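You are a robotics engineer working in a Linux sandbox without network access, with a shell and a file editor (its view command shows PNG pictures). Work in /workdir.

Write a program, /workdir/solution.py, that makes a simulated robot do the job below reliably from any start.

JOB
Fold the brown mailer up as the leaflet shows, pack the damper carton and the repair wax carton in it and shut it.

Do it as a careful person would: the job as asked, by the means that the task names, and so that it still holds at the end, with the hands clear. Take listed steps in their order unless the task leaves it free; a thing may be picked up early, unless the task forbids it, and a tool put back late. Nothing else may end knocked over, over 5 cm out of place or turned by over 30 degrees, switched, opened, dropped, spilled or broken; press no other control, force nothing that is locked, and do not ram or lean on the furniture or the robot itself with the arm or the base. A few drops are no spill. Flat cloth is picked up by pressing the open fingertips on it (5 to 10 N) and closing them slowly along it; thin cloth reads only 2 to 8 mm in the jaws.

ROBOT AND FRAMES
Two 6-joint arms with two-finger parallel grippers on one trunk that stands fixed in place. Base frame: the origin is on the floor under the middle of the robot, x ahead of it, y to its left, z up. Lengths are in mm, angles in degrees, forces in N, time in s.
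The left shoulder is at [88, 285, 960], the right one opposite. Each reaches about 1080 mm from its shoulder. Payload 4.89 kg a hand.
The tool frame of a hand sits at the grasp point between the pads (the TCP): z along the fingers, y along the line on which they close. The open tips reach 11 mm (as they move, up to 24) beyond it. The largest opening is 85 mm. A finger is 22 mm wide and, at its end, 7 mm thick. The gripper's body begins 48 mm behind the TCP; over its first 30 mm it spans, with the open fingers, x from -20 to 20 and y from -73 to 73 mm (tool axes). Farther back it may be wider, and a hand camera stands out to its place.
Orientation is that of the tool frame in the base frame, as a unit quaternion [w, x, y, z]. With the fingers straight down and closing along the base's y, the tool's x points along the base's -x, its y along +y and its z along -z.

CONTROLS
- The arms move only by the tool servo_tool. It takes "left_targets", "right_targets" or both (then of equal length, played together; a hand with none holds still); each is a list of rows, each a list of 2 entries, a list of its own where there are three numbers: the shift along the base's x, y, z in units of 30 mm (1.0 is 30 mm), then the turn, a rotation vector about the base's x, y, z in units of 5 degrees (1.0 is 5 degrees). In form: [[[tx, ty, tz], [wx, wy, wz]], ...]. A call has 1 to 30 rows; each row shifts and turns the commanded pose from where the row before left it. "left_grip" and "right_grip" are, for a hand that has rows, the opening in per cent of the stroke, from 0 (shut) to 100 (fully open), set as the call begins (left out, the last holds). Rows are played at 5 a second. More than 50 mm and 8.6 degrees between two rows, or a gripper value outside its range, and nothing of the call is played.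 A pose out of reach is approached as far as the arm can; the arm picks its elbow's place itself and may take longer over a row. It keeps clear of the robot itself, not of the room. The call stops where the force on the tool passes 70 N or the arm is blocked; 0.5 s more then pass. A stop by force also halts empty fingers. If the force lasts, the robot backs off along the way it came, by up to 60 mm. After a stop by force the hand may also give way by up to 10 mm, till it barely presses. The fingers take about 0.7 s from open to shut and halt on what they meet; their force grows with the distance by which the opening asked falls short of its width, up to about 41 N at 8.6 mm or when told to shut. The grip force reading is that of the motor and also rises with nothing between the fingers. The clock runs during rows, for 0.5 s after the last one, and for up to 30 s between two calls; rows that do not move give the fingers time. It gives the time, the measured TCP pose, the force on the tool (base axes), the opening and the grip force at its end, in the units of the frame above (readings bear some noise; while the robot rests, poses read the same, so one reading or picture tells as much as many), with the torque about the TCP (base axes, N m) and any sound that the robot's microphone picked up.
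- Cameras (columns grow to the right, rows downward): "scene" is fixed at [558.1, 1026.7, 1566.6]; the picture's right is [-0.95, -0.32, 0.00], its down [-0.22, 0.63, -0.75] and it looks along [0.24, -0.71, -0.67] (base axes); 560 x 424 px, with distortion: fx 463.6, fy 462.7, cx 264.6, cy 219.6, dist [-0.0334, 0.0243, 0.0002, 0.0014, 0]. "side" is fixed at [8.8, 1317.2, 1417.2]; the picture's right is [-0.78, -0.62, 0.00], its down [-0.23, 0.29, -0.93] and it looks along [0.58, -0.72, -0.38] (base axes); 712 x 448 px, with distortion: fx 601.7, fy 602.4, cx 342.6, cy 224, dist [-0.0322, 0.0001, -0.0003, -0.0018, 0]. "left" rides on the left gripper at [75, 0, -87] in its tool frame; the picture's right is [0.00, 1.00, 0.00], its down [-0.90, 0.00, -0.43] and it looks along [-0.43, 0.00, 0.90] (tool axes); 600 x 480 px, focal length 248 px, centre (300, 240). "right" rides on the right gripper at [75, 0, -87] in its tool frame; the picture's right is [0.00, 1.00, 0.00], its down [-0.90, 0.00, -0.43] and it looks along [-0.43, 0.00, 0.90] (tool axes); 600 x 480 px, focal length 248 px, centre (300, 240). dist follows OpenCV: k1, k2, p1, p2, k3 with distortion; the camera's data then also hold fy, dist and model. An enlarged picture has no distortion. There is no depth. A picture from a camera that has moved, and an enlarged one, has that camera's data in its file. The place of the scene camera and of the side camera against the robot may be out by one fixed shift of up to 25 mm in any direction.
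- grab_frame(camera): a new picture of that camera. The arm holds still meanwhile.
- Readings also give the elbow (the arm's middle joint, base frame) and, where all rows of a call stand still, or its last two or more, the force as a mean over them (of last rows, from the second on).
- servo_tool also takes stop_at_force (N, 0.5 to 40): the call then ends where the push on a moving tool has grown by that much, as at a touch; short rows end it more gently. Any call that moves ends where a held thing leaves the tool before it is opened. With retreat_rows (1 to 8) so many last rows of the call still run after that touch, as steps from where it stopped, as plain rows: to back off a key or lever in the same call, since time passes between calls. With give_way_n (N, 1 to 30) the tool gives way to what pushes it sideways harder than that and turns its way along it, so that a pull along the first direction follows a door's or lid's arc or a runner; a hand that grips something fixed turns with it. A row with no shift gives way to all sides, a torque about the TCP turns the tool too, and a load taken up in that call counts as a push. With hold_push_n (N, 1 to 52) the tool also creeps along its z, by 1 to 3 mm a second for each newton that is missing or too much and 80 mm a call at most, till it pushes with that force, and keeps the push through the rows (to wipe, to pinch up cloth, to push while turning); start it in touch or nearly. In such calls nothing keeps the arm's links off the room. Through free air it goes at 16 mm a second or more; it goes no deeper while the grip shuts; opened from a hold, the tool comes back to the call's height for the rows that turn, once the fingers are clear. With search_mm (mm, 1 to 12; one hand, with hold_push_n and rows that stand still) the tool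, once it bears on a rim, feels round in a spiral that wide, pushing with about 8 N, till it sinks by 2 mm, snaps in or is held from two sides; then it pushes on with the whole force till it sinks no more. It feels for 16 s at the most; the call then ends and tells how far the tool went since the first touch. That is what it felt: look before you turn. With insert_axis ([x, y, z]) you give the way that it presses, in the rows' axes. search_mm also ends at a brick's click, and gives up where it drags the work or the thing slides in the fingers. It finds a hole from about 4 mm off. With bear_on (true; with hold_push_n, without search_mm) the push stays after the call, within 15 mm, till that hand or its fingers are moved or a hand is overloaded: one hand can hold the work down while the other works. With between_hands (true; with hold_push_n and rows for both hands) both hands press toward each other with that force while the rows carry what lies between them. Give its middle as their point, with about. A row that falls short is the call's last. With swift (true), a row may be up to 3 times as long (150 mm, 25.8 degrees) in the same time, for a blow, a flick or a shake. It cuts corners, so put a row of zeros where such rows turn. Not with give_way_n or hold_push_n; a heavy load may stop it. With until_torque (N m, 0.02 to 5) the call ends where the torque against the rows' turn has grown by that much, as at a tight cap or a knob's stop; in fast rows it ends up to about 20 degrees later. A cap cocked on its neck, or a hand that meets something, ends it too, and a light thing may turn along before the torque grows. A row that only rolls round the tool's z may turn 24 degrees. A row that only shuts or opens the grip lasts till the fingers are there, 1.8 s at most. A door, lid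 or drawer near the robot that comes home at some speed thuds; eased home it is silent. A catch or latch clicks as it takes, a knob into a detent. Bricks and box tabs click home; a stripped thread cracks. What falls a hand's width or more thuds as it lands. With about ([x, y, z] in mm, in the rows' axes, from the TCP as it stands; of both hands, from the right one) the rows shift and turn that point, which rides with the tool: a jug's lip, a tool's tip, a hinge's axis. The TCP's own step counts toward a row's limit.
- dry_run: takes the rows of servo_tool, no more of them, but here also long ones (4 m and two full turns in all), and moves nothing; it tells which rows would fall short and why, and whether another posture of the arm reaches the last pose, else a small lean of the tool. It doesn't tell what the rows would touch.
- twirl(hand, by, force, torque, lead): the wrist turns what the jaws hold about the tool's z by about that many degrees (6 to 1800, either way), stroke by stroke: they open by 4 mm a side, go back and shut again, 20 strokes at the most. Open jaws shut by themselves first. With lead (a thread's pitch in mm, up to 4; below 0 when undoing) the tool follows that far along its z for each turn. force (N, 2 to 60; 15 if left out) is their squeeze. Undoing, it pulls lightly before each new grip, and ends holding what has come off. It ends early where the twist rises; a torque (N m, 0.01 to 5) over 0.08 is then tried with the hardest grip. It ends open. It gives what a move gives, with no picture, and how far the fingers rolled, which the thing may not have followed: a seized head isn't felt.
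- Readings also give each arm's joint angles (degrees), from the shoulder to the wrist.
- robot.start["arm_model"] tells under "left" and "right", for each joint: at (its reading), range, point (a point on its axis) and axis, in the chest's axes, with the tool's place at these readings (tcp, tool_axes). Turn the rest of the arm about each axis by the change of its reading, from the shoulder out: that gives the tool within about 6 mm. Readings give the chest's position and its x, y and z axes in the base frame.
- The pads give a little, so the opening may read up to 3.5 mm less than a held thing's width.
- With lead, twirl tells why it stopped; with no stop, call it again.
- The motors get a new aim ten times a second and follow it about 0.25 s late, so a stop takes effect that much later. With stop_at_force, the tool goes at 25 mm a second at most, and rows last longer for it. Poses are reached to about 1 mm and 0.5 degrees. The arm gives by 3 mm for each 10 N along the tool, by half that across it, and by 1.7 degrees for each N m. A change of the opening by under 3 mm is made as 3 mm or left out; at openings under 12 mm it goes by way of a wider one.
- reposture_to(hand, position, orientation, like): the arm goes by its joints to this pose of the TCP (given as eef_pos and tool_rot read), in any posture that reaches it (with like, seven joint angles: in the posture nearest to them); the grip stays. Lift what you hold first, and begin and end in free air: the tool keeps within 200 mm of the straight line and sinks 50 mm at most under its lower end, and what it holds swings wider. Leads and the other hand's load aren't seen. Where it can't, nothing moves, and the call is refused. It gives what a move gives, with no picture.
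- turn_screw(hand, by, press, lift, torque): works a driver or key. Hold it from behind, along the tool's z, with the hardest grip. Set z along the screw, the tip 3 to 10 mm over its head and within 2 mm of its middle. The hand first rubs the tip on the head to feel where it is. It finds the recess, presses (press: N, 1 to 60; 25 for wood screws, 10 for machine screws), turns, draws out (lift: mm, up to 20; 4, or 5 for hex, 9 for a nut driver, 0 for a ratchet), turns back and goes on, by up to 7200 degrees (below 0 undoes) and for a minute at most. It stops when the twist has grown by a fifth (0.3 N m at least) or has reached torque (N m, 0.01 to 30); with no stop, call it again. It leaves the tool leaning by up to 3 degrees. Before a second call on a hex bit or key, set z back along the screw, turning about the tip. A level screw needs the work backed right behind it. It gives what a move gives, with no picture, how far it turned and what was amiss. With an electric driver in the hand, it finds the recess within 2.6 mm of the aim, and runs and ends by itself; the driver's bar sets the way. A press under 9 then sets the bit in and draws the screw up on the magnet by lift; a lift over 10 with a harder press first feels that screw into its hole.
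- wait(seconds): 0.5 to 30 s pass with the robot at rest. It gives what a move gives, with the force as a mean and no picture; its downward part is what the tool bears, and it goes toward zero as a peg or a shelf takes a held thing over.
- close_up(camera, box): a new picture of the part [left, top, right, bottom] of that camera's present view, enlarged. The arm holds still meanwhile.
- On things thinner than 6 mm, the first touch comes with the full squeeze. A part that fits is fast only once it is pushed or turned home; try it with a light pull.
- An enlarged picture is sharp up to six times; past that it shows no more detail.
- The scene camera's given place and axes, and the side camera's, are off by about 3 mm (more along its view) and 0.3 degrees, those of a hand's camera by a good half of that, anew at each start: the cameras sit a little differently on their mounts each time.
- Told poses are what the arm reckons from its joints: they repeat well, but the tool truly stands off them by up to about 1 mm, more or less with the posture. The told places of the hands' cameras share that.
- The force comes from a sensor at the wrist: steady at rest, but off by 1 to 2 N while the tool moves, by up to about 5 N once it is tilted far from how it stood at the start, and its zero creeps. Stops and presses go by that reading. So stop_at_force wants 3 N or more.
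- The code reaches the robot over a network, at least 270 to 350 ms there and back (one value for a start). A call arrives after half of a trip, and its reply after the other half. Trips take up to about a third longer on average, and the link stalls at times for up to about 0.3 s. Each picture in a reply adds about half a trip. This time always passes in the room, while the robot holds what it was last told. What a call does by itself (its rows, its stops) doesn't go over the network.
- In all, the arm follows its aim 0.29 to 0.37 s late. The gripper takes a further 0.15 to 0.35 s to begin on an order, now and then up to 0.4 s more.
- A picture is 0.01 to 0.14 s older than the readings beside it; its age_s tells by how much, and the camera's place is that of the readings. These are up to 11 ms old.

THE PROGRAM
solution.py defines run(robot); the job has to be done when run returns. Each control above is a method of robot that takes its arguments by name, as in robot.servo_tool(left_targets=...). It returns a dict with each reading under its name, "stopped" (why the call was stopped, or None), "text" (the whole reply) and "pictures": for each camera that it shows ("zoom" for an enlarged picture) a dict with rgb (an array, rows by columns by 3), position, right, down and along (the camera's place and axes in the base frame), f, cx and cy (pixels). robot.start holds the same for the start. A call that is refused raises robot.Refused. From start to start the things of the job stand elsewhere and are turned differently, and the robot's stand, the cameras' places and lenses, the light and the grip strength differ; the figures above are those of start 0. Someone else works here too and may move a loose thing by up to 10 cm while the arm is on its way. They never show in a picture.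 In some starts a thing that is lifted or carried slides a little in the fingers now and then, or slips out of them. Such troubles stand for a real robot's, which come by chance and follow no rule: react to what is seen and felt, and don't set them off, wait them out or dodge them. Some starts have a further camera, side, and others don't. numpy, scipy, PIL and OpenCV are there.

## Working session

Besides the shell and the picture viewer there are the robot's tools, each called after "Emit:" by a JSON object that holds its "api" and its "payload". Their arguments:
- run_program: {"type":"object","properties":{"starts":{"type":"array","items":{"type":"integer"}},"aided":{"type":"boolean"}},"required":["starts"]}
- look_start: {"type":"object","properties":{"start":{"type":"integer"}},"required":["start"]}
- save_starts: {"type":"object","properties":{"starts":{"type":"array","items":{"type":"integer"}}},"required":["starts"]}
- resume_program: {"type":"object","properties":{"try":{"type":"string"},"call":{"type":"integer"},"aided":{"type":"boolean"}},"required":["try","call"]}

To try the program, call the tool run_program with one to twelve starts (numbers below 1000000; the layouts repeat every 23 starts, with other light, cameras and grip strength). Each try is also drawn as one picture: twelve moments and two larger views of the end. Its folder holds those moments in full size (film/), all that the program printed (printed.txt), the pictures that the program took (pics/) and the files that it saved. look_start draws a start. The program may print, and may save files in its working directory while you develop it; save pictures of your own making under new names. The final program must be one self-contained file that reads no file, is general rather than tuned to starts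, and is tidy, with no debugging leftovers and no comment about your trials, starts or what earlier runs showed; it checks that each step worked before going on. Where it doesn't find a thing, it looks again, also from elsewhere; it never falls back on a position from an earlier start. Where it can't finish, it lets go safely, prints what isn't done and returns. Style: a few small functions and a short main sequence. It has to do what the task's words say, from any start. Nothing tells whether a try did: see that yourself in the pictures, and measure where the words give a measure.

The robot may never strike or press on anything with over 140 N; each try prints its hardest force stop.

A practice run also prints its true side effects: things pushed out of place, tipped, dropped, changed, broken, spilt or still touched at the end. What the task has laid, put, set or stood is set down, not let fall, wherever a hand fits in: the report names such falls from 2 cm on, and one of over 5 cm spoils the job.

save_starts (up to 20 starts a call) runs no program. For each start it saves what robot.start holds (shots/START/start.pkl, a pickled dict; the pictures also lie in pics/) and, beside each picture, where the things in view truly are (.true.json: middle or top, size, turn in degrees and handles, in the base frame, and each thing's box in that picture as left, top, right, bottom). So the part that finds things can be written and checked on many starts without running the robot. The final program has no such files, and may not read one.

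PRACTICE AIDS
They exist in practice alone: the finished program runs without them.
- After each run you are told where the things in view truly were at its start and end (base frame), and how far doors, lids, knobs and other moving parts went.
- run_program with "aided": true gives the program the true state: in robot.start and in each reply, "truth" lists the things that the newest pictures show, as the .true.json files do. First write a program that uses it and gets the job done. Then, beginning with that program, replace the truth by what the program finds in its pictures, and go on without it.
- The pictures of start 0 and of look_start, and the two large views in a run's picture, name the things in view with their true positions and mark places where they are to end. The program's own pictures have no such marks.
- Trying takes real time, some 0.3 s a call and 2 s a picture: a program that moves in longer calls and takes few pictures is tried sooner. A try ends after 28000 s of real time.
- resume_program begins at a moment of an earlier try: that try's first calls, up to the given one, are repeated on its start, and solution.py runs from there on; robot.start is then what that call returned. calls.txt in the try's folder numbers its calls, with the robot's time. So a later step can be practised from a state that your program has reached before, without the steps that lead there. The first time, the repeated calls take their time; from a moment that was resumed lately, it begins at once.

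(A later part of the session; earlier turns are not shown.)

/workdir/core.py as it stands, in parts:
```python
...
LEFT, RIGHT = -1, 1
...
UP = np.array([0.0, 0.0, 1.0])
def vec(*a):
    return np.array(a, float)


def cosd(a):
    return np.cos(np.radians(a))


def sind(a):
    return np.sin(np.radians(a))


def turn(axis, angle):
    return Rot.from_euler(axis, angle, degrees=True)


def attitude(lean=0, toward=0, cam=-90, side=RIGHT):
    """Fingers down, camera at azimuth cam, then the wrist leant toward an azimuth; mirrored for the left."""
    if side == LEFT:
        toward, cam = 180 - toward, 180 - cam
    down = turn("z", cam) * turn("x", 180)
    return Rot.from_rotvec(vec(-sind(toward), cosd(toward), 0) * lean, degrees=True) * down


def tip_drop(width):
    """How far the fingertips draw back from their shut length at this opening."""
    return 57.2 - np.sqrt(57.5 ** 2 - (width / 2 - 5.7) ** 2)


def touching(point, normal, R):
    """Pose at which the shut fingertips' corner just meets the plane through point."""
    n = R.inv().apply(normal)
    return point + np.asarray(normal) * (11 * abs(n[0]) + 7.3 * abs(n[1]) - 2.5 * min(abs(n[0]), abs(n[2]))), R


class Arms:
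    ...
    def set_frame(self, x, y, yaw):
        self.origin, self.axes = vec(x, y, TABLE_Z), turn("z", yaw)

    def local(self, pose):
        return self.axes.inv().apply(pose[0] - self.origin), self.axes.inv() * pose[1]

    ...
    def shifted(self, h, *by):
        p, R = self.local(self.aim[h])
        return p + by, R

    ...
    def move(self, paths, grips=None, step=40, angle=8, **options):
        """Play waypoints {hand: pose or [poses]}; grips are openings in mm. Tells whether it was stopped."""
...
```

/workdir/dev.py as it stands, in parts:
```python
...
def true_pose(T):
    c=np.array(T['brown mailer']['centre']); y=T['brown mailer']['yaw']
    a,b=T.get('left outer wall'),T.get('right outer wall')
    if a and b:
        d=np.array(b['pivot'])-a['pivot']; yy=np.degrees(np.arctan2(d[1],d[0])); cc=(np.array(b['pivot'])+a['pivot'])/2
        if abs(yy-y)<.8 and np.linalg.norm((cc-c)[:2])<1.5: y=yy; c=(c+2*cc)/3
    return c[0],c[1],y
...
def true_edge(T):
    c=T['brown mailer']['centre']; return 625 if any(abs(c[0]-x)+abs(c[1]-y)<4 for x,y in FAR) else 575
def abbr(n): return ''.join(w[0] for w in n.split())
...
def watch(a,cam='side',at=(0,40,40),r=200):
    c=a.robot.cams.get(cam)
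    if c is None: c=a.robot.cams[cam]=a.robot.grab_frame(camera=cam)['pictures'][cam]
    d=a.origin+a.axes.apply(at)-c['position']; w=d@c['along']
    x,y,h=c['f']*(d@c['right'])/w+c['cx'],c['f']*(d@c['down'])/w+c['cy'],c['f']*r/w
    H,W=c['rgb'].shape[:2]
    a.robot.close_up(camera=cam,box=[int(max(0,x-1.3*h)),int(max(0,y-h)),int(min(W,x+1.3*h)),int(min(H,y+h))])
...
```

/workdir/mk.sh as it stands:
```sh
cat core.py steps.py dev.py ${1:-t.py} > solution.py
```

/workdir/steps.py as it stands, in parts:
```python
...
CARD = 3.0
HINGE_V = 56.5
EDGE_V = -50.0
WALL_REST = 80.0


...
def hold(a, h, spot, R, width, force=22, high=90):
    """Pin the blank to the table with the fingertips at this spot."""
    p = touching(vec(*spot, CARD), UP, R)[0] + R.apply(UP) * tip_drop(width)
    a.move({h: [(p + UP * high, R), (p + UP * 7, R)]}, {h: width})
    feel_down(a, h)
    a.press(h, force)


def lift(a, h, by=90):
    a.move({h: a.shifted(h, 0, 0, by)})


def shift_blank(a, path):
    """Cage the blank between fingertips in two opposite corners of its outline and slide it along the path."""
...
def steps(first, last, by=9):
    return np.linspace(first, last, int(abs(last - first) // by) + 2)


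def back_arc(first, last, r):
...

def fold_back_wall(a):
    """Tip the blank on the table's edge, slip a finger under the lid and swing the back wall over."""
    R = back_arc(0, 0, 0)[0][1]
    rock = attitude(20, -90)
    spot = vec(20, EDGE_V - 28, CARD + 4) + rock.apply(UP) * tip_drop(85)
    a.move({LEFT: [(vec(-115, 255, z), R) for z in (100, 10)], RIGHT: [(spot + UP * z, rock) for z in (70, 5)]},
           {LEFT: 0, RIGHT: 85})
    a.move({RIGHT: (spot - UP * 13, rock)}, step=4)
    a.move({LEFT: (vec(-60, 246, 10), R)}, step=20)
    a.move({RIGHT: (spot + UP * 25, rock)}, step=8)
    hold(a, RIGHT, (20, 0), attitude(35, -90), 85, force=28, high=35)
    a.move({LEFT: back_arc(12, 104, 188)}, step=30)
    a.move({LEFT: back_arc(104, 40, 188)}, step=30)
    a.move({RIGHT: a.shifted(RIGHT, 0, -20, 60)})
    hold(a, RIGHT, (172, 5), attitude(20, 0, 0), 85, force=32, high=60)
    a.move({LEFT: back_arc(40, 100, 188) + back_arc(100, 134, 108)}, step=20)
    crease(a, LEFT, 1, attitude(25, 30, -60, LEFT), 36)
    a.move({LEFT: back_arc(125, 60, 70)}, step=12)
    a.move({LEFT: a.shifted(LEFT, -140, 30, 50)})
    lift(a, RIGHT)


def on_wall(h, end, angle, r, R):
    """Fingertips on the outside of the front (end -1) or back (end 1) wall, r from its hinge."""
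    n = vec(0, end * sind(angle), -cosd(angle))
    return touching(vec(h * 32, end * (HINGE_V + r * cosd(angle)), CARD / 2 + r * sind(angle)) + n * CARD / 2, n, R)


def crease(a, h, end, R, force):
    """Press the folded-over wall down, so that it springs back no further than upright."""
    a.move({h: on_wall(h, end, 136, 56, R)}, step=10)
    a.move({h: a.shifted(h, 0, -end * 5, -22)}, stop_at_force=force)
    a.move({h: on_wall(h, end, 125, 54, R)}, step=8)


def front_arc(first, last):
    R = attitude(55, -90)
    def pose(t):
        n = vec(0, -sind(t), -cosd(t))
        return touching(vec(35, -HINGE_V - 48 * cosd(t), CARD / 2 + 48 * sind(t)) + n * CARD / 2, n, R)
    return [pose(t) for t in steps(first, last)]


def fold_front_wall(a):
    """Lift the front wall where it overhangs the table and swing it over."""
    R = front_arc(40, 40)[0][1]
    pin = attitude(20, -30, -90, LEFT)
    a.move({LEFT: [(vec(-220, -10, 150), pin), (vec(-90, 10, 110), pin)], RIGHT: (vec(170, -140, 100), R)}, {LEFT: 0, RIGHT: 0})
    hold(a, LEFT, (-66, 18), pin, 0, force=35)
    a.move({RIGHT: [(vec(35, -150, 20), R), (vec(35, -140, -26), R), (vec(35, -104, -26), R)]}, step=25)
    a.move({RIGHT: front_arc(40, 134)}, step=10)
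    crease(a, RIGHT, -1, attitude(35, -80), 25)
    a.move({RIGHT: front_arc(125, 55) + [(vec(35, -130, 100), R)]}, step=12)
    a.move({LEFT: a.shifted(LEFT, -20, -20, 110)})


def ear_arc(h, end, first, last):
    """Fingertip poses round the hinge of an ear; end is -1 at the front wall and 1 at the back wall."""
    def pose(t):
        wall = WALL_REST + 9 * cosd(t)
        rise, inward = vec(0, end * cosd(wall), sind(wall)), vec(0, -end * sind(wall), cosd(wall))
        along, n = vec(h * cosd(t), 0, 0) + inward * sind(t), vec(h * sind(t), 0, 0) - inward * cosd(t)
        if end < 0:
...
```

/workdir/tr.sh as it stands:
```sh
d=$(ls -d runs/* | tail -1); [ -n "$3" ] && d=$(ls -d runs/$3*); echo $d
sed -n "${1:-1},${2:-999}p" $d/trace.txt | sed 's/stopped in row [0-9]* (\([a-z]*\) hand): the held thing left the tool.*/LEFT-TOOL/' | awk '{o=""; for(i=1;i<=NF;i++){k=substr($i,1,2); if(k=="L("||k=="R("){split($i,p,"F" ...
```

```bash
cd /workdir
python - <<'E'
s=open('steps.py').read()
a=s.index("def fold_back_wall"); 
s=s[:a]+'''def on_wall(h, end, angle, r, R):
    """Fingertips on the outside of the front (end -1) or back (end 1) wall, r from its hinge."""
    n = vec(0, end * sind(angle), -cosd(angle))
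    return touching(vec(h * 32, end * (HINGE_V + r * cosd(angle)), CARD / 2 + r * sind(angle)) + n * CARD / 2, n, R)


def crease(a, h, end, R, force):
    """Press the folded-over wall down, so that it springs back no further than upright."""
    a.move({h: on_wall(h, end, 136, 55, R)}, step=10)
    a.move({h: [a.shifted(h, 0, 0, 0)] * 10}, hold_push_n=force, insert_axis=vec(0, -end * 0.45, -0.89))
    a.move({h: on_wall(h, end, 125, 54, R)}, step=8)


def fold_back_wall(a):
    """Tip the blank on the table's edge, slip a finger under the lid and swing the back wall over."""
    R = back_arc(0, 0, 0)[0][1]
    rock = attitude(20, -90)
    spot = vec(20, EDGE_V - 28, CARD + 4) + rock.apply(UP) * tip_drop(85)
    a.move({LEFT: [(vec(-115, 255, z), R) for z in (100, 10)], RIGHT: [(spot + UP * z, rock) for z in (70, 5)]},
           {LEFT: 0, RIGHT: 85})
    a.move({RIGHT: (spot - UP * 13, rock)}, step=4)
    a.move({LEFT: (vec(-60, 246, 10), R)}, step=20)
    a.move({RIGHT: (spot + UP * 25, rock)}, step=8)
    hold(a, RIGHT, (20, -18), attitude(62, -90), 65, force=28, high=30)
    a.move({LEFT: back_arc(12, 100, 188) + back_arc(100, 134, 108)}, step=25)
    crease(a, LEFT, 1, attitude(25, 30, -60, LEFT), 40)
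    a.move({LEFT: back_arc(125, 60, 70)}, step=12)
    a.move({LEFT: a.shifted(LEFT, -140, 30, 50)})
    a.move({RIGHT: a.shifted(RIGHT, 0, -30, 60)})


def front_arc(first, last):
    return [on_wall(RIGHT, -1, t, 48, attitude(55, -90)) for t in steps(first, last)]


def fold_front_wall(a):
    """Lift the front wall where it overhangs the table and swing it over."""
    R = front_arc(40, 40)[0][1]
    pin = attitude(20, -30, -90, LEFT)
    a.move({LEFT: [(vec(-220, -10, 150), pin), (vec(-90, 0, 110), pin)], RIGHT: (vec(60, -150, 70), R)}, {LEFT: 0, RIGHT: 0})
    hold(a, LEFT, (-62, 16), pin, 0, force=32)
    a.move({RIGHT: [(vec(32, -150, 20), R), (vec(32, -140, -26), R), (vec(32, -104, -26), R)]}, step=25)
    a.move({RIGHT: front_arc(40, 134)}, step=10)
    crease(a, RIGHT, -1, attitude(35, -80), 16)
    a.move({RIGHT: front_arc(125, 55) + [(vec(32, -130, 100), R)]}, step=12)
    a.move({LEFT: a.shifted(LEFT, -20, -20, 110), RIGHT: (vec(200, -60, 130), attitude())})


def pinch_front_wall(a, h):
    """Take the front wall between the pads, which stands it upright and squares the mailer to the hand."""
    R = turn("x", 2) * attitude(25, 0, 0, h)
    spot = vec(h * 32, -HINGE_V - 1, 28)
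    a.move({h: [(spot + [h * 70, -25, 110], R), (spot + [h * 15, -12, 55], R), (spot + [0, -12, 0], R)]}, {h: 55})
    a.move({h: [(spot + [0, -5, 0], R)] * 3}, {h: 20})
    a.move({h: [(spot, R)] * 4}, {h: 0})


def let_go(a, h):
    a.move({h: [a.shifted(h, 0, 0, 0)] * 3}, {h: 40})
    a.move({h: [a.shifted(h, h * 22, -5, 50), a.shifted(h, h * 110, -10, 110)]})


def carry(a, h, place):
    """Slide the mailer, held by this hand, to another place on the table."""
    pose = a.local(a.aim[h])
    a.set_frame(*place)
    a.move({h: pose}, step=12, angle=3)


def ear_arc(h, end, first, last):
    """Fingertip poses round the hinge of an ear; end is -1 at the front wall and 1 at the back wall."""
    def pose(t):
        wall = 80 + 9 * cosd(t) if end > 0 else 88
        rise, inward = vec(0, end * cosd(wall), sind(wall)), vec(0, -end * sind(wall), cosd(wall))
        along, n = vec(h * cosd(t), 0, 0) + inward * sind(t), vec(h * sind(t), 0, 0) - inward * cosd(t)
        if end < 0:
            R = attitude(np.interp(t, [20, 110], [20, 10]), np.interp(t, [20, 110], [-70, 0]), -90, h)
        else:
            R = attitude(np.interp(t, [70, 130], [55, 25]), np.interp(t, [0, 70, 130], [5, -25, -60]), -90, h)
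        return touching(vec(h * 90, end * HINGE_V, CARD / 2) + rise * 20 + along * 38 + n * CARD / 2, n, R)
    return [pose(t) for t in steps(first, last)]


def fold_ear(a, h, end):
    p, R = ear_arc(h, end, 0, 0)[0]
    p = p + [0, end * 38, 0]
    way = [(vec(h * 215, -20, 110), R), (p + [h * 85, 0, 70], R), (p + [h * 30, 0, 20], R)] if end > 0 else [(p + UP * 75, R)]
    a.move({h: way + [(p, R)]}, {h: 0})
    a.move({h: ear_arc(h, end, 0, 164) + ear_arc(h, end, 164, 65)}, step=10)
    a.move({h: a.shifted(h, h * 25, -10, 70)})


def right_back_wall(a, h):
    """Push the back wall upright again, while the other hand holds the front wall."""
    R = attitude(50, 25, -65, h)
    way = [(vec(h * 215, -20, 110), R), (vec(h * 215, 115, 90), R), (vec(h * 130, 115, 48), R),
           touching(vec(h * 75, 95, 48), vec(0, 1, 0), R)]
    a.move({h: way}, {h: 0})
    a.move({h: touching(vec(h * 75, 56, 48), vec(0, 1, 0), R)}, step=6)
    a.move({h: way[::-1]}, step=25)


def tilted(h, pitch, roll):
    """Fingers closing along u; the wrist leans toward the robot by pitch and outward by roll."""
    return turn("y", h * roll) * turn("x", pitch) * attitude()


def raise_arc(h):
    """From under the front edge of the outer wall, up till it stands."""
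    poses = []
    for t in steps(36, 90):
        n = vec(h * sind(t), 0, -cosd(t))
        spot = vec(h * (93 + 52 * cosd(t)), np.interp(t, [36, 55], [-46, -36]), CARD / 2 + 52 * sind(t))
        poses.append(touching(spot + n * (CARD / 2 + 5), n, tilted(h, 55, np.interp(t, [20, 80], [0, 25]))))
    return poses + [touching(vec(h * 96, v, 106), vec(h, 0, 0), tilted(h, pitch, 30)) for v, pitch in ((-30, 45), (-5, 12))]


def raise_side(a, h):
    """The holding hand tips the mailer, so that a finger gets under the side wall and lifts it."""
    p, R = level = a.local(a.aim[-h])
    pivot, tip = vec(-h * 94, 0, 0), turn("y", -h * 8.5)
    under = tilted(h, 55, 0)
    a.move({h: [(vec(h * 170, -105, 100), under), (vec(h * 152, -85, 12), under)]}, {h: 0})
    a.move({-h: (pivot + tip.apply(p - pivot), tip * R)}, angle=2)
    a.move({h: (vec(h * 152, -46, 12), under)}, step=15)
    arc = raise_arc(h)
    a.move({h: arc[0], -h: level}, angle=1.5)
    a.move({h: arc[1:]}, step=12)


def roll_arc(h, fork):
    """The inner finger rolls the inner wall over; the outer one comes down behind the outer wall."""
    def pose(u, z, roll):
        R = tilted(h, 12, roll)
        return vec(h * u, -5, z) + turn("y", h * roll).apply([h * fork / 2, 0, 0]) + R.apply(UP) * tip_drop(fork), R
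    inner_pad = [(84, 105, 30), (72, 96, 30), (68, 84, 30), (96 - fork * cosd(30), 72, 30), (95.5 - fork * cosd(20), 55, 20),
                 (95.5 - fork * cosd(8), 38, 8), (95.5 - fork, 24, 0)]
    return [pose(*p) for p in inner_pad]


def roll_side(a, h):
    a.move({h: [a.shifted(h, 0, 0, 0)] + roll_arc(h, 36)}, {h: 36}, step=8)
    for w in (28, 20, 14, 0):
        a.move({h: [(vec(h * np.interp(w, [10, 36], [89.8, 77.5]), -5, 22), tilted(h, 12, 0))] * 3}, {h: w}, step=4)
    a.move({h: [a.shifted(h, 0, 0, 0)] * 3}, {h: 40})
    lift(a, h, 62)
    R = attitude(10, -90)
    a.move({h: [(vec(h * 88, 0, 78), R)] * 3}, {h: 0})
    a.move({h: [(vec(h * 88, 0, 62), R)] * 2}, step=3)
    a.move({h: a.shifted(h, h * 40, -30, 80)})
'''
s=s.replace("WALL_REST = 80.0\n","")
open('steps.py','w').write(s)
E
cat > t.py <<'E'
def main(a,r):
    p=true_pose(r.T); edge=true_edge(r.T); y=np.clip(p[1],150,260)
    a.set_frame(*p)
    shift_blank(a,[p,(edge-EDGE_V,y,-90)])
    def fix(set=True):
        watch(a,'scene',(0,0,30),170)
        if set: a.set_frame(*true_pose(r.T))
        print(a.robot.n,{abbr(k):round(v['now']) for k,v in r.T.items() if 'now' in v and abs(v['now'])>2})
    fix(); fold_back_wall(a)
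    fix(); fold_front_wall(a)
    fix(); pinch_front_wall(a,LEFT); carry(a,LEFT,(edge+90,y,-90))
    fold_ear(a,RIGHT,1); fold_ear(a,RIGHT,-1); fix(0)
    pinch_front_wall(a,RIGHT); let_go(a,LEFT)
    fold_ear(a,LEFT,1); fold_ear(a,LEFT,-1); fix(0)
    right_back_wall(a,LEFT); raise_side(a,LEFT); roll_side(a,LEFT); fix(0)
    pinch_front_wall(a,LEFT); let_go(a,RIGHT)
    raise_side(a,RIGHT); roll_side(a,RIGHT); fix(0)
    let_go(a,LEFT); fix()
E
./mk.sh
```

```text
(no output)
```

Emit:
{"api": "run_program", "payload": {"starts": [9], "aided": true}}

```text
start 9: the program ran to its end; ended at 267 s after 106 calls; force stops 0; side effects: none; picture: runs/033_start9/film.png
truly, at the start (base frame, mm): brown mailer middle [709.0, 235.0, 741.0], turned -90.0 degrees; damper carton middle [816.0, -109.0, 761.0], turned 84.0 degrees; brown mailer inside top [713.0, 235.0, 743.0], turned -90.0 degrees; repair wax carton middle [737.0, -101.0, 760.0], turned 84.0 degrees; brown mailer left front ear middle [622.0, 350.0, 741.0], turned to -0.0 degrees (shut 90.0, open 0.0); brown mailer front wall middle [621.0, 235.0, 741.0], turned to 0.0 degrees (shut 90.0, open 0.0); brown mailer left outer wall middle [708.0, 360.0, 741.0], turned to -0.0 degrees (shut 90.0, open 0.0); brown mailer left wall top middle [708.0, 395.0, 741.0], turned to 0.0 degrees (shut 90.0, open 0.0); brown mailer left inner wall middle [708.0, 429.0, 741.0], turned to 0.0 degrees (shut 90.0, open 0.0); brown mailer right front ear middle [622.0, 120.0, 741.0], turned to -0.0 degrees (shut 90.0, open 0.0); brown mailer left back ear middle [795.0, 350.0, 741.0], turned to 0.0 degrees (shut 90.0, open 0.0); brown mailer back wall middle [797.0, 235.0, 741.0], turned to -0.0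 degrees (shut 90.0, open 0.0); brown mailer right outer wall middle [709.0, 110.0, 741.0], turned to -0.0 degrees (shut 90.0, open 0.0); brown mailer right wall top middle [709.0, 75.0, 741.0], turned to 0.0 degrees (shut 90.0, open 0.0); brown mailer right back ear middle [796.0, 120.0, 741.0], turned to 0.0 degrees (shut 90.0, open 0.0); brown mailer right inner wall middle [709.0, 41.0, 741.0], turned to 0.0 degrees (shut 90.0, open 0.0)
truly, at the end (base frame, mm): brown mailer middle [664.0, 236.0, 741.0], turned -90.0 degrees; damper carton middle [816.0, -109.0, 761.0], turned 84.0 degrees; brown mailer inside top [668.0, 236.0, 743.0], turned -90.0 degrees; repair wax carton middle [737.0, -101.0, 760.0], turned 84.0 degrees; brown mailer right inner wall middle [665.0, 113.0, 812.0], turned to 56.5 degrees (shut 90.0, open 0.0); brown mailer left inner wall middle [664.0, 359.0, 812.0], turned to 60.6 degrees (shut 90.0, open 0.0); brown mailer right wall top middle [665.0, 93.0, 785.0], turned to 35.4 degrees (shut 90.0, open 0.0); brown mailer right lid wing middle [747.0, 131.0, 857.0], turned to 0.0 degrees (shut 90.0, open 0.0); brown mailer left wall top middle [664.0, 378.0, 786.0], turned to 30.1 degrees (shut 90.0, open 0.0); brown mailer right front ear middle [628.0, 142.0, 775.0], turned to 81.1 degrees (shut 90.0, open 0.0); brown mailer left front ear middle [628.0, 329.0, 775.0], turned to 81.2 degrees (shut 90.0, open 0.0); brown mailer right outer wall middle [665.0, 118.0, 762.0], turned to 39.7 degrees (shut 90.0, open 0.0); brown mailer right back ear middle [701.0, 144.0, 775.0], turned to 84.7 degrees (shut 90.0, open 0.0); brown mailer left outer wall middle [664.0, 353.0, 762.0], turned to 40.3 degrees (shut 90.0, open 0.0); brown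 mailer left lid wing middle [746.0, 341.0, 857.0], turned to 0.5 degrees (shut 90.0, open 0.0); brown mailer left back ear middle [701.0, 331.0, 775.0], turned to 78.0 degrees (shut 90.0, open 0.0)
truly, parts that move: brown mailer left front ear turns from 90 (shut) to 0 (open) degrees: -0 at the start, -21.5 to 117 on the way, 81.2 at the end; brown mailer front wall turns from 90 (shut) to 0 (open) degrees: 0 at the start, -3.1 to 144.6 on the way, 80.9 at the end; brown mailer left outer wall turns from 90 (shut) to 0 (open) degrees: -0 at the start, -0 to 90.3 on the way, 40.3 at the end; brown mailer left wall top turns from 90 (shut) to 0 (open) degrees: 0 at the start, 0 to 62.7 on the way, 30.1 at the end; brown mailer left inner wall turns from 90 (shut) to 0 (open) degrees: 0 at the start, 0 to 117.9 on the way, 60.6 at the end; brown mailer right front ear turns from 90 (shut) to 0 (open) degrees: -0 at the start, -21.5 to 116.3 on the way, 81.1 at the end; brown mailer left back ear turns from 90 (shut) to 0 (open) degrees: 0 at the start, -71.9 to 110.7 on the way, 78 at the end; brown mailer back wall turns from 90 (shut) to 0 (open) degrees: -0 at the start, -0.6 to 160.9 on the way, 81.7 at the end
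6 {}
22 {'lbe': -36, 'bw': 86, 'rbe': -38, 'l': -8}
34 {'lfe': -7, 'fw': 80, 'rfe': -7, 'lbe': -36, 'bw': 85, 'rbe': -38, 'l': -8}
47 {'lfe': -7, 'fw': 88, 'rfe': 81, 'lbe': -31, 'bw': 79, 'rbe': 85, 'l': -8}
61 {'lfe': 81, 'fw': 88, 'rfe': 81, 'lbe': 81, 'bw': 71, 'rbe': 85, 'l': -8}
81 {'lfe': 83, 'fw': 88, 'low': 39, 'lwt': 30, 'liw': 61, 'rfe': 81, 'lbe': 78, 'bw': 82, 'rbe': 85, 'l': -9}
103 {'lfe': 83, 'fw': 88, 'low': 40, 'lwt': 30, 'liw': 61, 'rfe': 82, 'lbe': 78, 'bw': 82, 'row': 38, 'rwt': 35, 'rbe': 85, 'riw': 56, 'l': -9}
106 {'lfe': 81, 'fw': 81, 'low': 40, 'lwt': 30, 'liw': 61, 'rfe': 81, 'lbe': 78, 'bw': 82, 'row': 40, 'rwt': 35, 'rbe': 85, 'riw': 56, 'l': -9}
```

```bash
cd /workdir && ./tr.sh 8 | cut -c1-170 | grep -vE "watch *$"
```

```text
runs/033_start9
8 fold_back_wa R(20,-74,-17)w85F0,0,2 fw=-3 M=0,-3,16y-0t16
9 fold_back_wa L(-60,246,10) bw=-1 M=0,-4,16y-0t16
10 fold_back_wa R(20,-74,21)w85 fw=-1 bw=0 M=2,-2,8y-1t7
11 hold R(20,-13,15)w65 M=3,-2,7y-2t6
12 feel_down R(20,-12,11)w65 bw=3 l=3 M=4,-2,4y-2t2
13 hold R(20,-12,9)w66F1,-1,28 bw=6 l=4 M=4,-2,1y-3t0
14 fold_back_wa L(-58,-11,86)F0,0,2 bw=132 tf=1 l=6
15 crease L(-32,23,45)F-1,1,3 lbe=-3 bw=136 rbe=-3 l=2
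16 crease L(-32,10,22)F1,7,31 lbe=-72 bw=161 rbe=-77 l=-28
17 crease L(-33,29,47) lbe=-36 bw=131 rbe=-38 l=-7
18 fold_back_wa L(-58,103,55) bw=86 l=-8
19 fold_back_wa L(-199,133,105)
20 fold_back_wa R(19,-42,55)w65 M=4,-3,1y-3t0 !LEFT-TOOL
21 fold_back_wa R(20,-40,63)w65
23 fold_front_w L(-90,-1,110) R(60,-150,70) M=0,0,1y-0t0
24 hold L(-62,16,14)
25 feel_down L(-62,16,6)
26 hold L(-62,16,4)F0,-6,32
27 fold_front_w R(32,-104,-26)
28 fold_front_w R(32,-26,42)F0,-4,3 fw=128
29 crease R(32,-19,44)F0,-2,2 fw=134 rfe=0
30 crease R(32,-13,34)F2,-4,10 lfe=-22 fw=145 rfe=-22
31 crease R(33,-31,45)F0,-2,0 lfe=-7 fw=125 rfe=-7
32 fold_front_w R(31,-129,99) fw=80
33 fold_front_w L(-82,-4,101) R(199,-59,130) bw=85 M=-1,-1,1y-0t0
35 pinch_front_ L(-32,-70,28)w55 M=0,0,1y0t0
36 pinch_front_ L(-32,-63,28)w19
37 pinch_front_ L(-32,-58,29)w3 fw=88 bw=84 M=0,-1,2y0t0
38 carry L(-32,-58,29)w3 bw=82
39 fold_ear R(128,108,20) bw=81
40 fold_ear R(82,24,29) bw=80 rbe=114 M=-1,-1,2y0t0
41 fold_ear R(115,30,24) lbe=-33 rbe=85 M=0,-1,2y0t0
42 fold_ear R(141,19,94)
43 fold_ear R(127,-107,20) lbe=-32
44 fold_ear R(85,-17,22) rfe=116 bw=79
45 fold_ear R(117,-27,22) rfe=81 lbe=-31
46 fold_ear R(142,-37,92)
48 pinch_front_ R(32,-69,28)w55
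49 pinch_front_ R(31,-63,28)w19
50 pinch_front_ R(32,-58,28)w3
51 let_go L(-32,-58,29)w40
52 let_go L(-142,-68,138)w40 M=-1,-1,2y0t0
53 fold_ear L(-128,107,21) lbe=-30 M=0,-1,2y0t0
54 fold_ear L(-83,23,31) lbe=111 bw=70
55 fold_ear L(-115,28,25) lbe=81
56 fold_ear L(-141,18,95) M=0,0,2y0t0
57 fold_ear L(-127,-108,21)
58 fold_ear L(-85,-19,23) lfe=117 bw=71 M=0,-1,2y0t0
59 fold_ear L(-117,-28,23) lfe=81 M=0,0,2y0t0
60 fold_ear L(-141,-39,93) M=0,-1,2y0t0
61 watch M=-1,-1,2y0t0
62 right_back_w L(-75,105,49) bw=77 l=-9 M=0,0,2y0t0
63 right_back_w L(-75,66,49) bw=92 M=-1,-1,2y0t0
64 right_back_w L(-215,-21,110) bw=85 M=0,-1,2y0t0
65 raise_side L(-152,-86,12)F-2,-1,-1 bw=84 M=0,0,2y0t0
66 raise_side R(37,-57,37)w3 row=8 rwt=1 M=1,0,15y0t8
67 raise_side L(-152,-47,12) M=2,0,15y0t8
68 raise_side L(-145,-47,18)F-1,-2,-4 R(32,-57,29)w3F1,0,4 fw=87 low=37 row=1 M=0,0,3y0t1
69 raise_side L(-103,-6,106) lfe=89 fw=88 low=86 lwt=4 liw=3 lbe=89 bw=81 M=1,-1,2y0t0
70 roll_side L(-77,-6,23)w36 lfe=90 low=90 lwt=63 liw=86 lbe=90 bw=82 M=0,-1,2y0t0
71 roll_side L(-81,-6,23)w27F-2,0,2 R(33,-58,28)w3F2,-2,0 lwt=62 liw=96 lbe=89
72 roll_side L(-85,-6,21)w19 low=89 liw=106
73 roll_side L(-87,-6,22)w14F-2,1,0 R(33,-57,28)w3F2,-1,1 low=90 liw=112 lbe=90
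74 roll_side L(-90,-6,22)w9F-2,0,0 liw=118
75 roll_side L(-90,-6,22)w40 lfe=89 low=89 lwt=54 liw=105 lbe=89
76 lift L(-89,-6,84)w40 lfe=85 low=51 lwt=34 liw=66 lbe=82
77 roll_side L(-90,-1,82)w13F-7,-2,7 R(33,-57,28)w3F4,0,1 lfe=84 low=47 lwt=44 liw=55 lbe=81 M=1,0,2y0t0
78 roll_side L(-88,0,70)F0,0,3 lfe=82 low=35 lwt=42 liw=80 lbe=80 M=0,-1,2y0t0 !LEFT-TOOL
79 roll_side L(-88,0,62)F-1,-1,5 lfe=81 low=29 lwt=41 liw=84 lbe=78 M=1,-1,2y0t0
80 roll_side L(-128,-30,140) lfe=82 low=38 lwt=30 liw=61 M=0,-1,2y0t0
81 watch lfe=83 low=39
82 pinch_front_ L(-31,-69,26)w55 low=40 bw=81 M=1,-1,2y0t0
83 pinch_front_ L(-32,-63,27)w20 M=0,-1,2y0t0
84 pinch_front_ L(-32,-58,27)w3F-2,-1,0 row=0 M=1,0,2y0t0
85 let_go R(33,-57,28)w40
86 let_go R(142,-68,137)w40
87 raise_side R(153,-85,12) bw=80
88 raise_side L(-36,-58,36)w3 M=0,0,15y0t9
89 raise_side R(153,-46,12)
90 raise_side L(-32,-57,28)w3F-1,2,4 R(146,-46,18)F0,-3,-3 lfe=82 fw=87 row=37 M=0,1,3y1t1
91 raise_side L(-32,-58,27)w3F-1,-1,2 R(103,-5,105)F1,-1,1 lfe=83 fw=88 rfe=89 row=87 rwt=4 rbe=89 riw=3 M=0,0,2y0t0
92 roll_side R(78,-4,23)w36 bw=81 row=89 rwt=70 rbe=91 riw=78 M=0,0,1y0t0
93 roll_side L(-33,-58,27)w3F-2,-1,2 R(82,-4,22)w27F1,1,2 rfe=90 row=90 riw=90
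94 roll_side L(-33,-58,27)w3F-3,-1,2 R(85,-5,22)w19 rwt=69 rbe=90 riw=98 M=0,-1,1y0t0
95 roll_side R(88,-5,22)w14 riw=105 M=0,0,2y0t0
96 roll_side L(-33,-58,27)w3F-3,-1,2 R(90,-4,21)w9 bw=82 riw=111
97 roll_side R(90,-5,22)w40 rfe=89 row=89 rwt=61 rbe=89 riw=98
98 lift R(90,-5,84)w40 rfe=85 row=51 rwt=39 rbe=85 riw=61
99 roll_side L(-34,-58,27)w3F-4,1,1 R(91,0,81)w14F7,-2,8 rfe=84 row=47 rwt=55 riw=43 M=-1,0,2y0t0
100 roll_side R(87,1,70)F0,0,3 rfe=82 row=34 rwt=52 rbe=87 riw=72 M=-1,-1,2y0t0 !LEFT-TOOL
101 roll_side R(88,0,61)F0,0,3 rfe=81 row=29 rwt=49 rbe=85 riw=76
102 roll_side R(128,-30,140) rfe=82 row=38 rwt=35 riw=56
104 let_go L(-33,-58,27)w40 lfe=81 fw=81 rfe=81 row=40 M=-1,-1,1y0t0
105 let_go L(-143,-68,137)w40
```

```bash
cd /workdir; ls; wc -l core.py steps.py dev.py t.py
```

```text
chk.py
core.py
dev.py
dump.py
e1.py
e2.py
e3.py
lib0.py
lib1.py
m.png
mk.sh
mont.py
pics
rect.py
runs
shots
show.py
solution.py
start0
steps.py
t.py
tr.sh
viz.py
  143 core.py
  203 steps.py
   63 dev.py
   18 t.py
  427 total
```

```bash
cd /workdir; cat core.py
```

```text
import re

import numpy as np
import cv2
from scipy.spatial.transform import Rotation as Rot

LEFT, RIGHT = -1, 1
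NAME = {LEFT: "left", RIGHT: "right"}
TABLE_Z = 740.0
TIP = 24.0
UP = np.array([0.0, 0.0, 1.0])


def vec(*a):
    return np.array(a, float)


def cosd(a):
    return np.cos(np.radians(a))


def sind(a):
    return np.sin(np.radians(a))


def turn(axis, angle):
    return Rot.from_euler(axis, angle, degrees=True)


def attitude(lean=0, toward=0, cam=-90, side=RIGHT):
    """Fingers down, camera at azimuth cam, then the wrist leant toward an azimuth; mirrored for the left."""
    if side == LEFT:
        toward, cam = 180 - toward, 180 - cam
    down = turn("z", cam) * turn("x", 180)
    return Rot.from_rotvec(vec(-sind(toward), cosd(toward), 0) * lean, degrees=True) * down


def tip_drop(width):
    """How far the fingertips draw back from their shut length at this opening."""
    return 57.2 - np.sqrt(57.5 ** 2 - (width / 2 - 5.7) ** 2)


def touching(point, normal, R):
    """Pose at which the shut fingertips' corner just meets the plane through point."""
    n = R.inv().apply(normal)
    return point + np.asarray(normal) * (11 * abs(n[0]) + 7.3 * abs(n[1]) - 2.5 * min(abs(n[0]), abs(n[2]))), R


class Arms:
    """Both arms, moved by fingertip poses that are given in a work frame."""

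    def __init__(self, robot):
        self.robot = robot
        self.last = robot.start
        self.origin, self.axes = vec(0, 0, TABLE_Z), Rot.identity()
        self.aim = {h: self.measured(h) for h in NAME}

    def measured(self, h):
        w, x, y, z = self.last[NAME[h] + "_tool_rot"]
        R = Rot.from_quat([x, y, z, w])
        return np.array(self.last[NAME[h] + "_eef_pos"]) + R.apply([0, 0, TIP]), R

    def set_frame(self, x, y, yaw):
        self.origin, self.axes = vec(x, y, TABLE_Z), turn("z", yaw)

    def local(self, pose):
        return self.axes.inv().apply(pose[0] - self.origin), self.axes.inv() * pose[1]

    def at(self, h):
        return self.local(self.measured(h))[0]

    def force(self, h):
        return self.axes.inv().apply(self.last[NAME[h] + "_force"])

    def width(self, h):
        return self.last[NAME[h] + "_width"]

    def shifted(self, h, *by):
        p, R = self.local(self.aim[h])
        return p + by, R

    def _poses(self, paths, step, angle):
        now = {h: self.aim[h] for h in paths}
        out = {h: [] for h in paths}
        for k in range(max(map(len, paths.values()))):
            to = {h: w[min(k, len(w) - 1)] for h, w in paths.items()}
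            to = {h: (self.origin + self.axes.apply(p), self.axes * R) for h, (p, R) in to.items()}
            shift = {h: to[h][0] - now[h][0] for h in paths}
            spin = {h: (to[h][1] * now[h][1].inv()).as_rotvec(degrees=True) for h in paths}
            n = max(max(np.linalg.norm(shift[h]) / step, np.linalg.norm(spin[h]) / angle, 1) for h in paths)
            n = int(np.ceil(n - 1e-6))
            for h in paths:
                out[h] += [(now[h][0] + shift[h] * i / n, Rot.from_rotvec(spin[h] * i / n, degrees=True) * now[h][1])
                           for i in range(1, n + 1)]
            now = to
        return out

    def _row(self, h, pose):
        (p0, R0), (p1, R1) = self.aim[h], pose
        self.aim[h] = pose
        shift = p1 - R1.apply([0, 0, TIP]) - p0 + R0.apply([0, 0, TIP])
        return [list(shift / 30), list((R1 * R0.inv()).as_rotvec(degrees=True) / 5)]

    def move(self, paths, grips=None, step=40, angle=8, **options):
        """Play waypoints {hand: pose or [poses]}; grips are openings in mm. Tells whether it was stopped."""
        paths = {h: w if isinstance(w, list) else [w] for h, w in paths.items()}
        poses = self._poses(paths, step, angle)
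        if "insert_axis" in options:
            options["insert_axis"] = list(self.axes.apply(options["insert_axis"]))
        for h, w in (grips or {}).items():
            options[NAME[h] + "_grip"] = min(100.0, w / 0.85)
        while any(poses.values()):
            rows = {NAME[h] + "_targets": [self._row(h, p) for p in poses[h][:30]] for h in poses}
            self.last = self.robot.servo_tool(**rows, **options)
            stop = self.last["stopped"] or ""
            if "left the tool" in stop:
                played = int(re.search(r"row (\d+)", self.last["text"]).group(1))
                self.aim.update({h: self.measured(h) for h in poses})
                poses = self._poses({h: [self.local(p) for p in w[played - 1:]] for h, w in poses.items()}, step, angle)
                continue
            for h in poses:
                self._resync(h, stop or "hold_push_n" in options)
            if stop:
                return True
            poses = {h: w[30:] for h, w in poses.items()}
        return False

    def _resync(self, h, lost):
        """Follow the servo's own aim, which a stop or a force-held push leaves elsewhere."""
        p, R = self.measured(h)
        f = np.array(self.last[NAME[h] + "_force"])
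        if lost:
            z = R.apply(UP)
            self.aim[h] = (p - 0.15 * (f + z * (f @ z)), self.aim[h][1] if (R * self.aim[h][1].inv()).magnitude() < 0.04 else R)
        elif np.linalg.norm(f) < 2.5 and np.linalg.norm(p - self.aim[h][0]) > 2.5:
            self.aim[h] = (p, R)

    def grip(self, h, width):
        self.move({h: self.shifted(h, 0, 0, 0)}, {h: width})

    def press(self, h, force):
        """Bear straight down with this force, and keep it up while the other hand works."""
        self.move({h: [self.shifted(h, 0, 0, 0)] * 6}, hold_push_n=force, bear_on=True, insert_axis=-UP)
```

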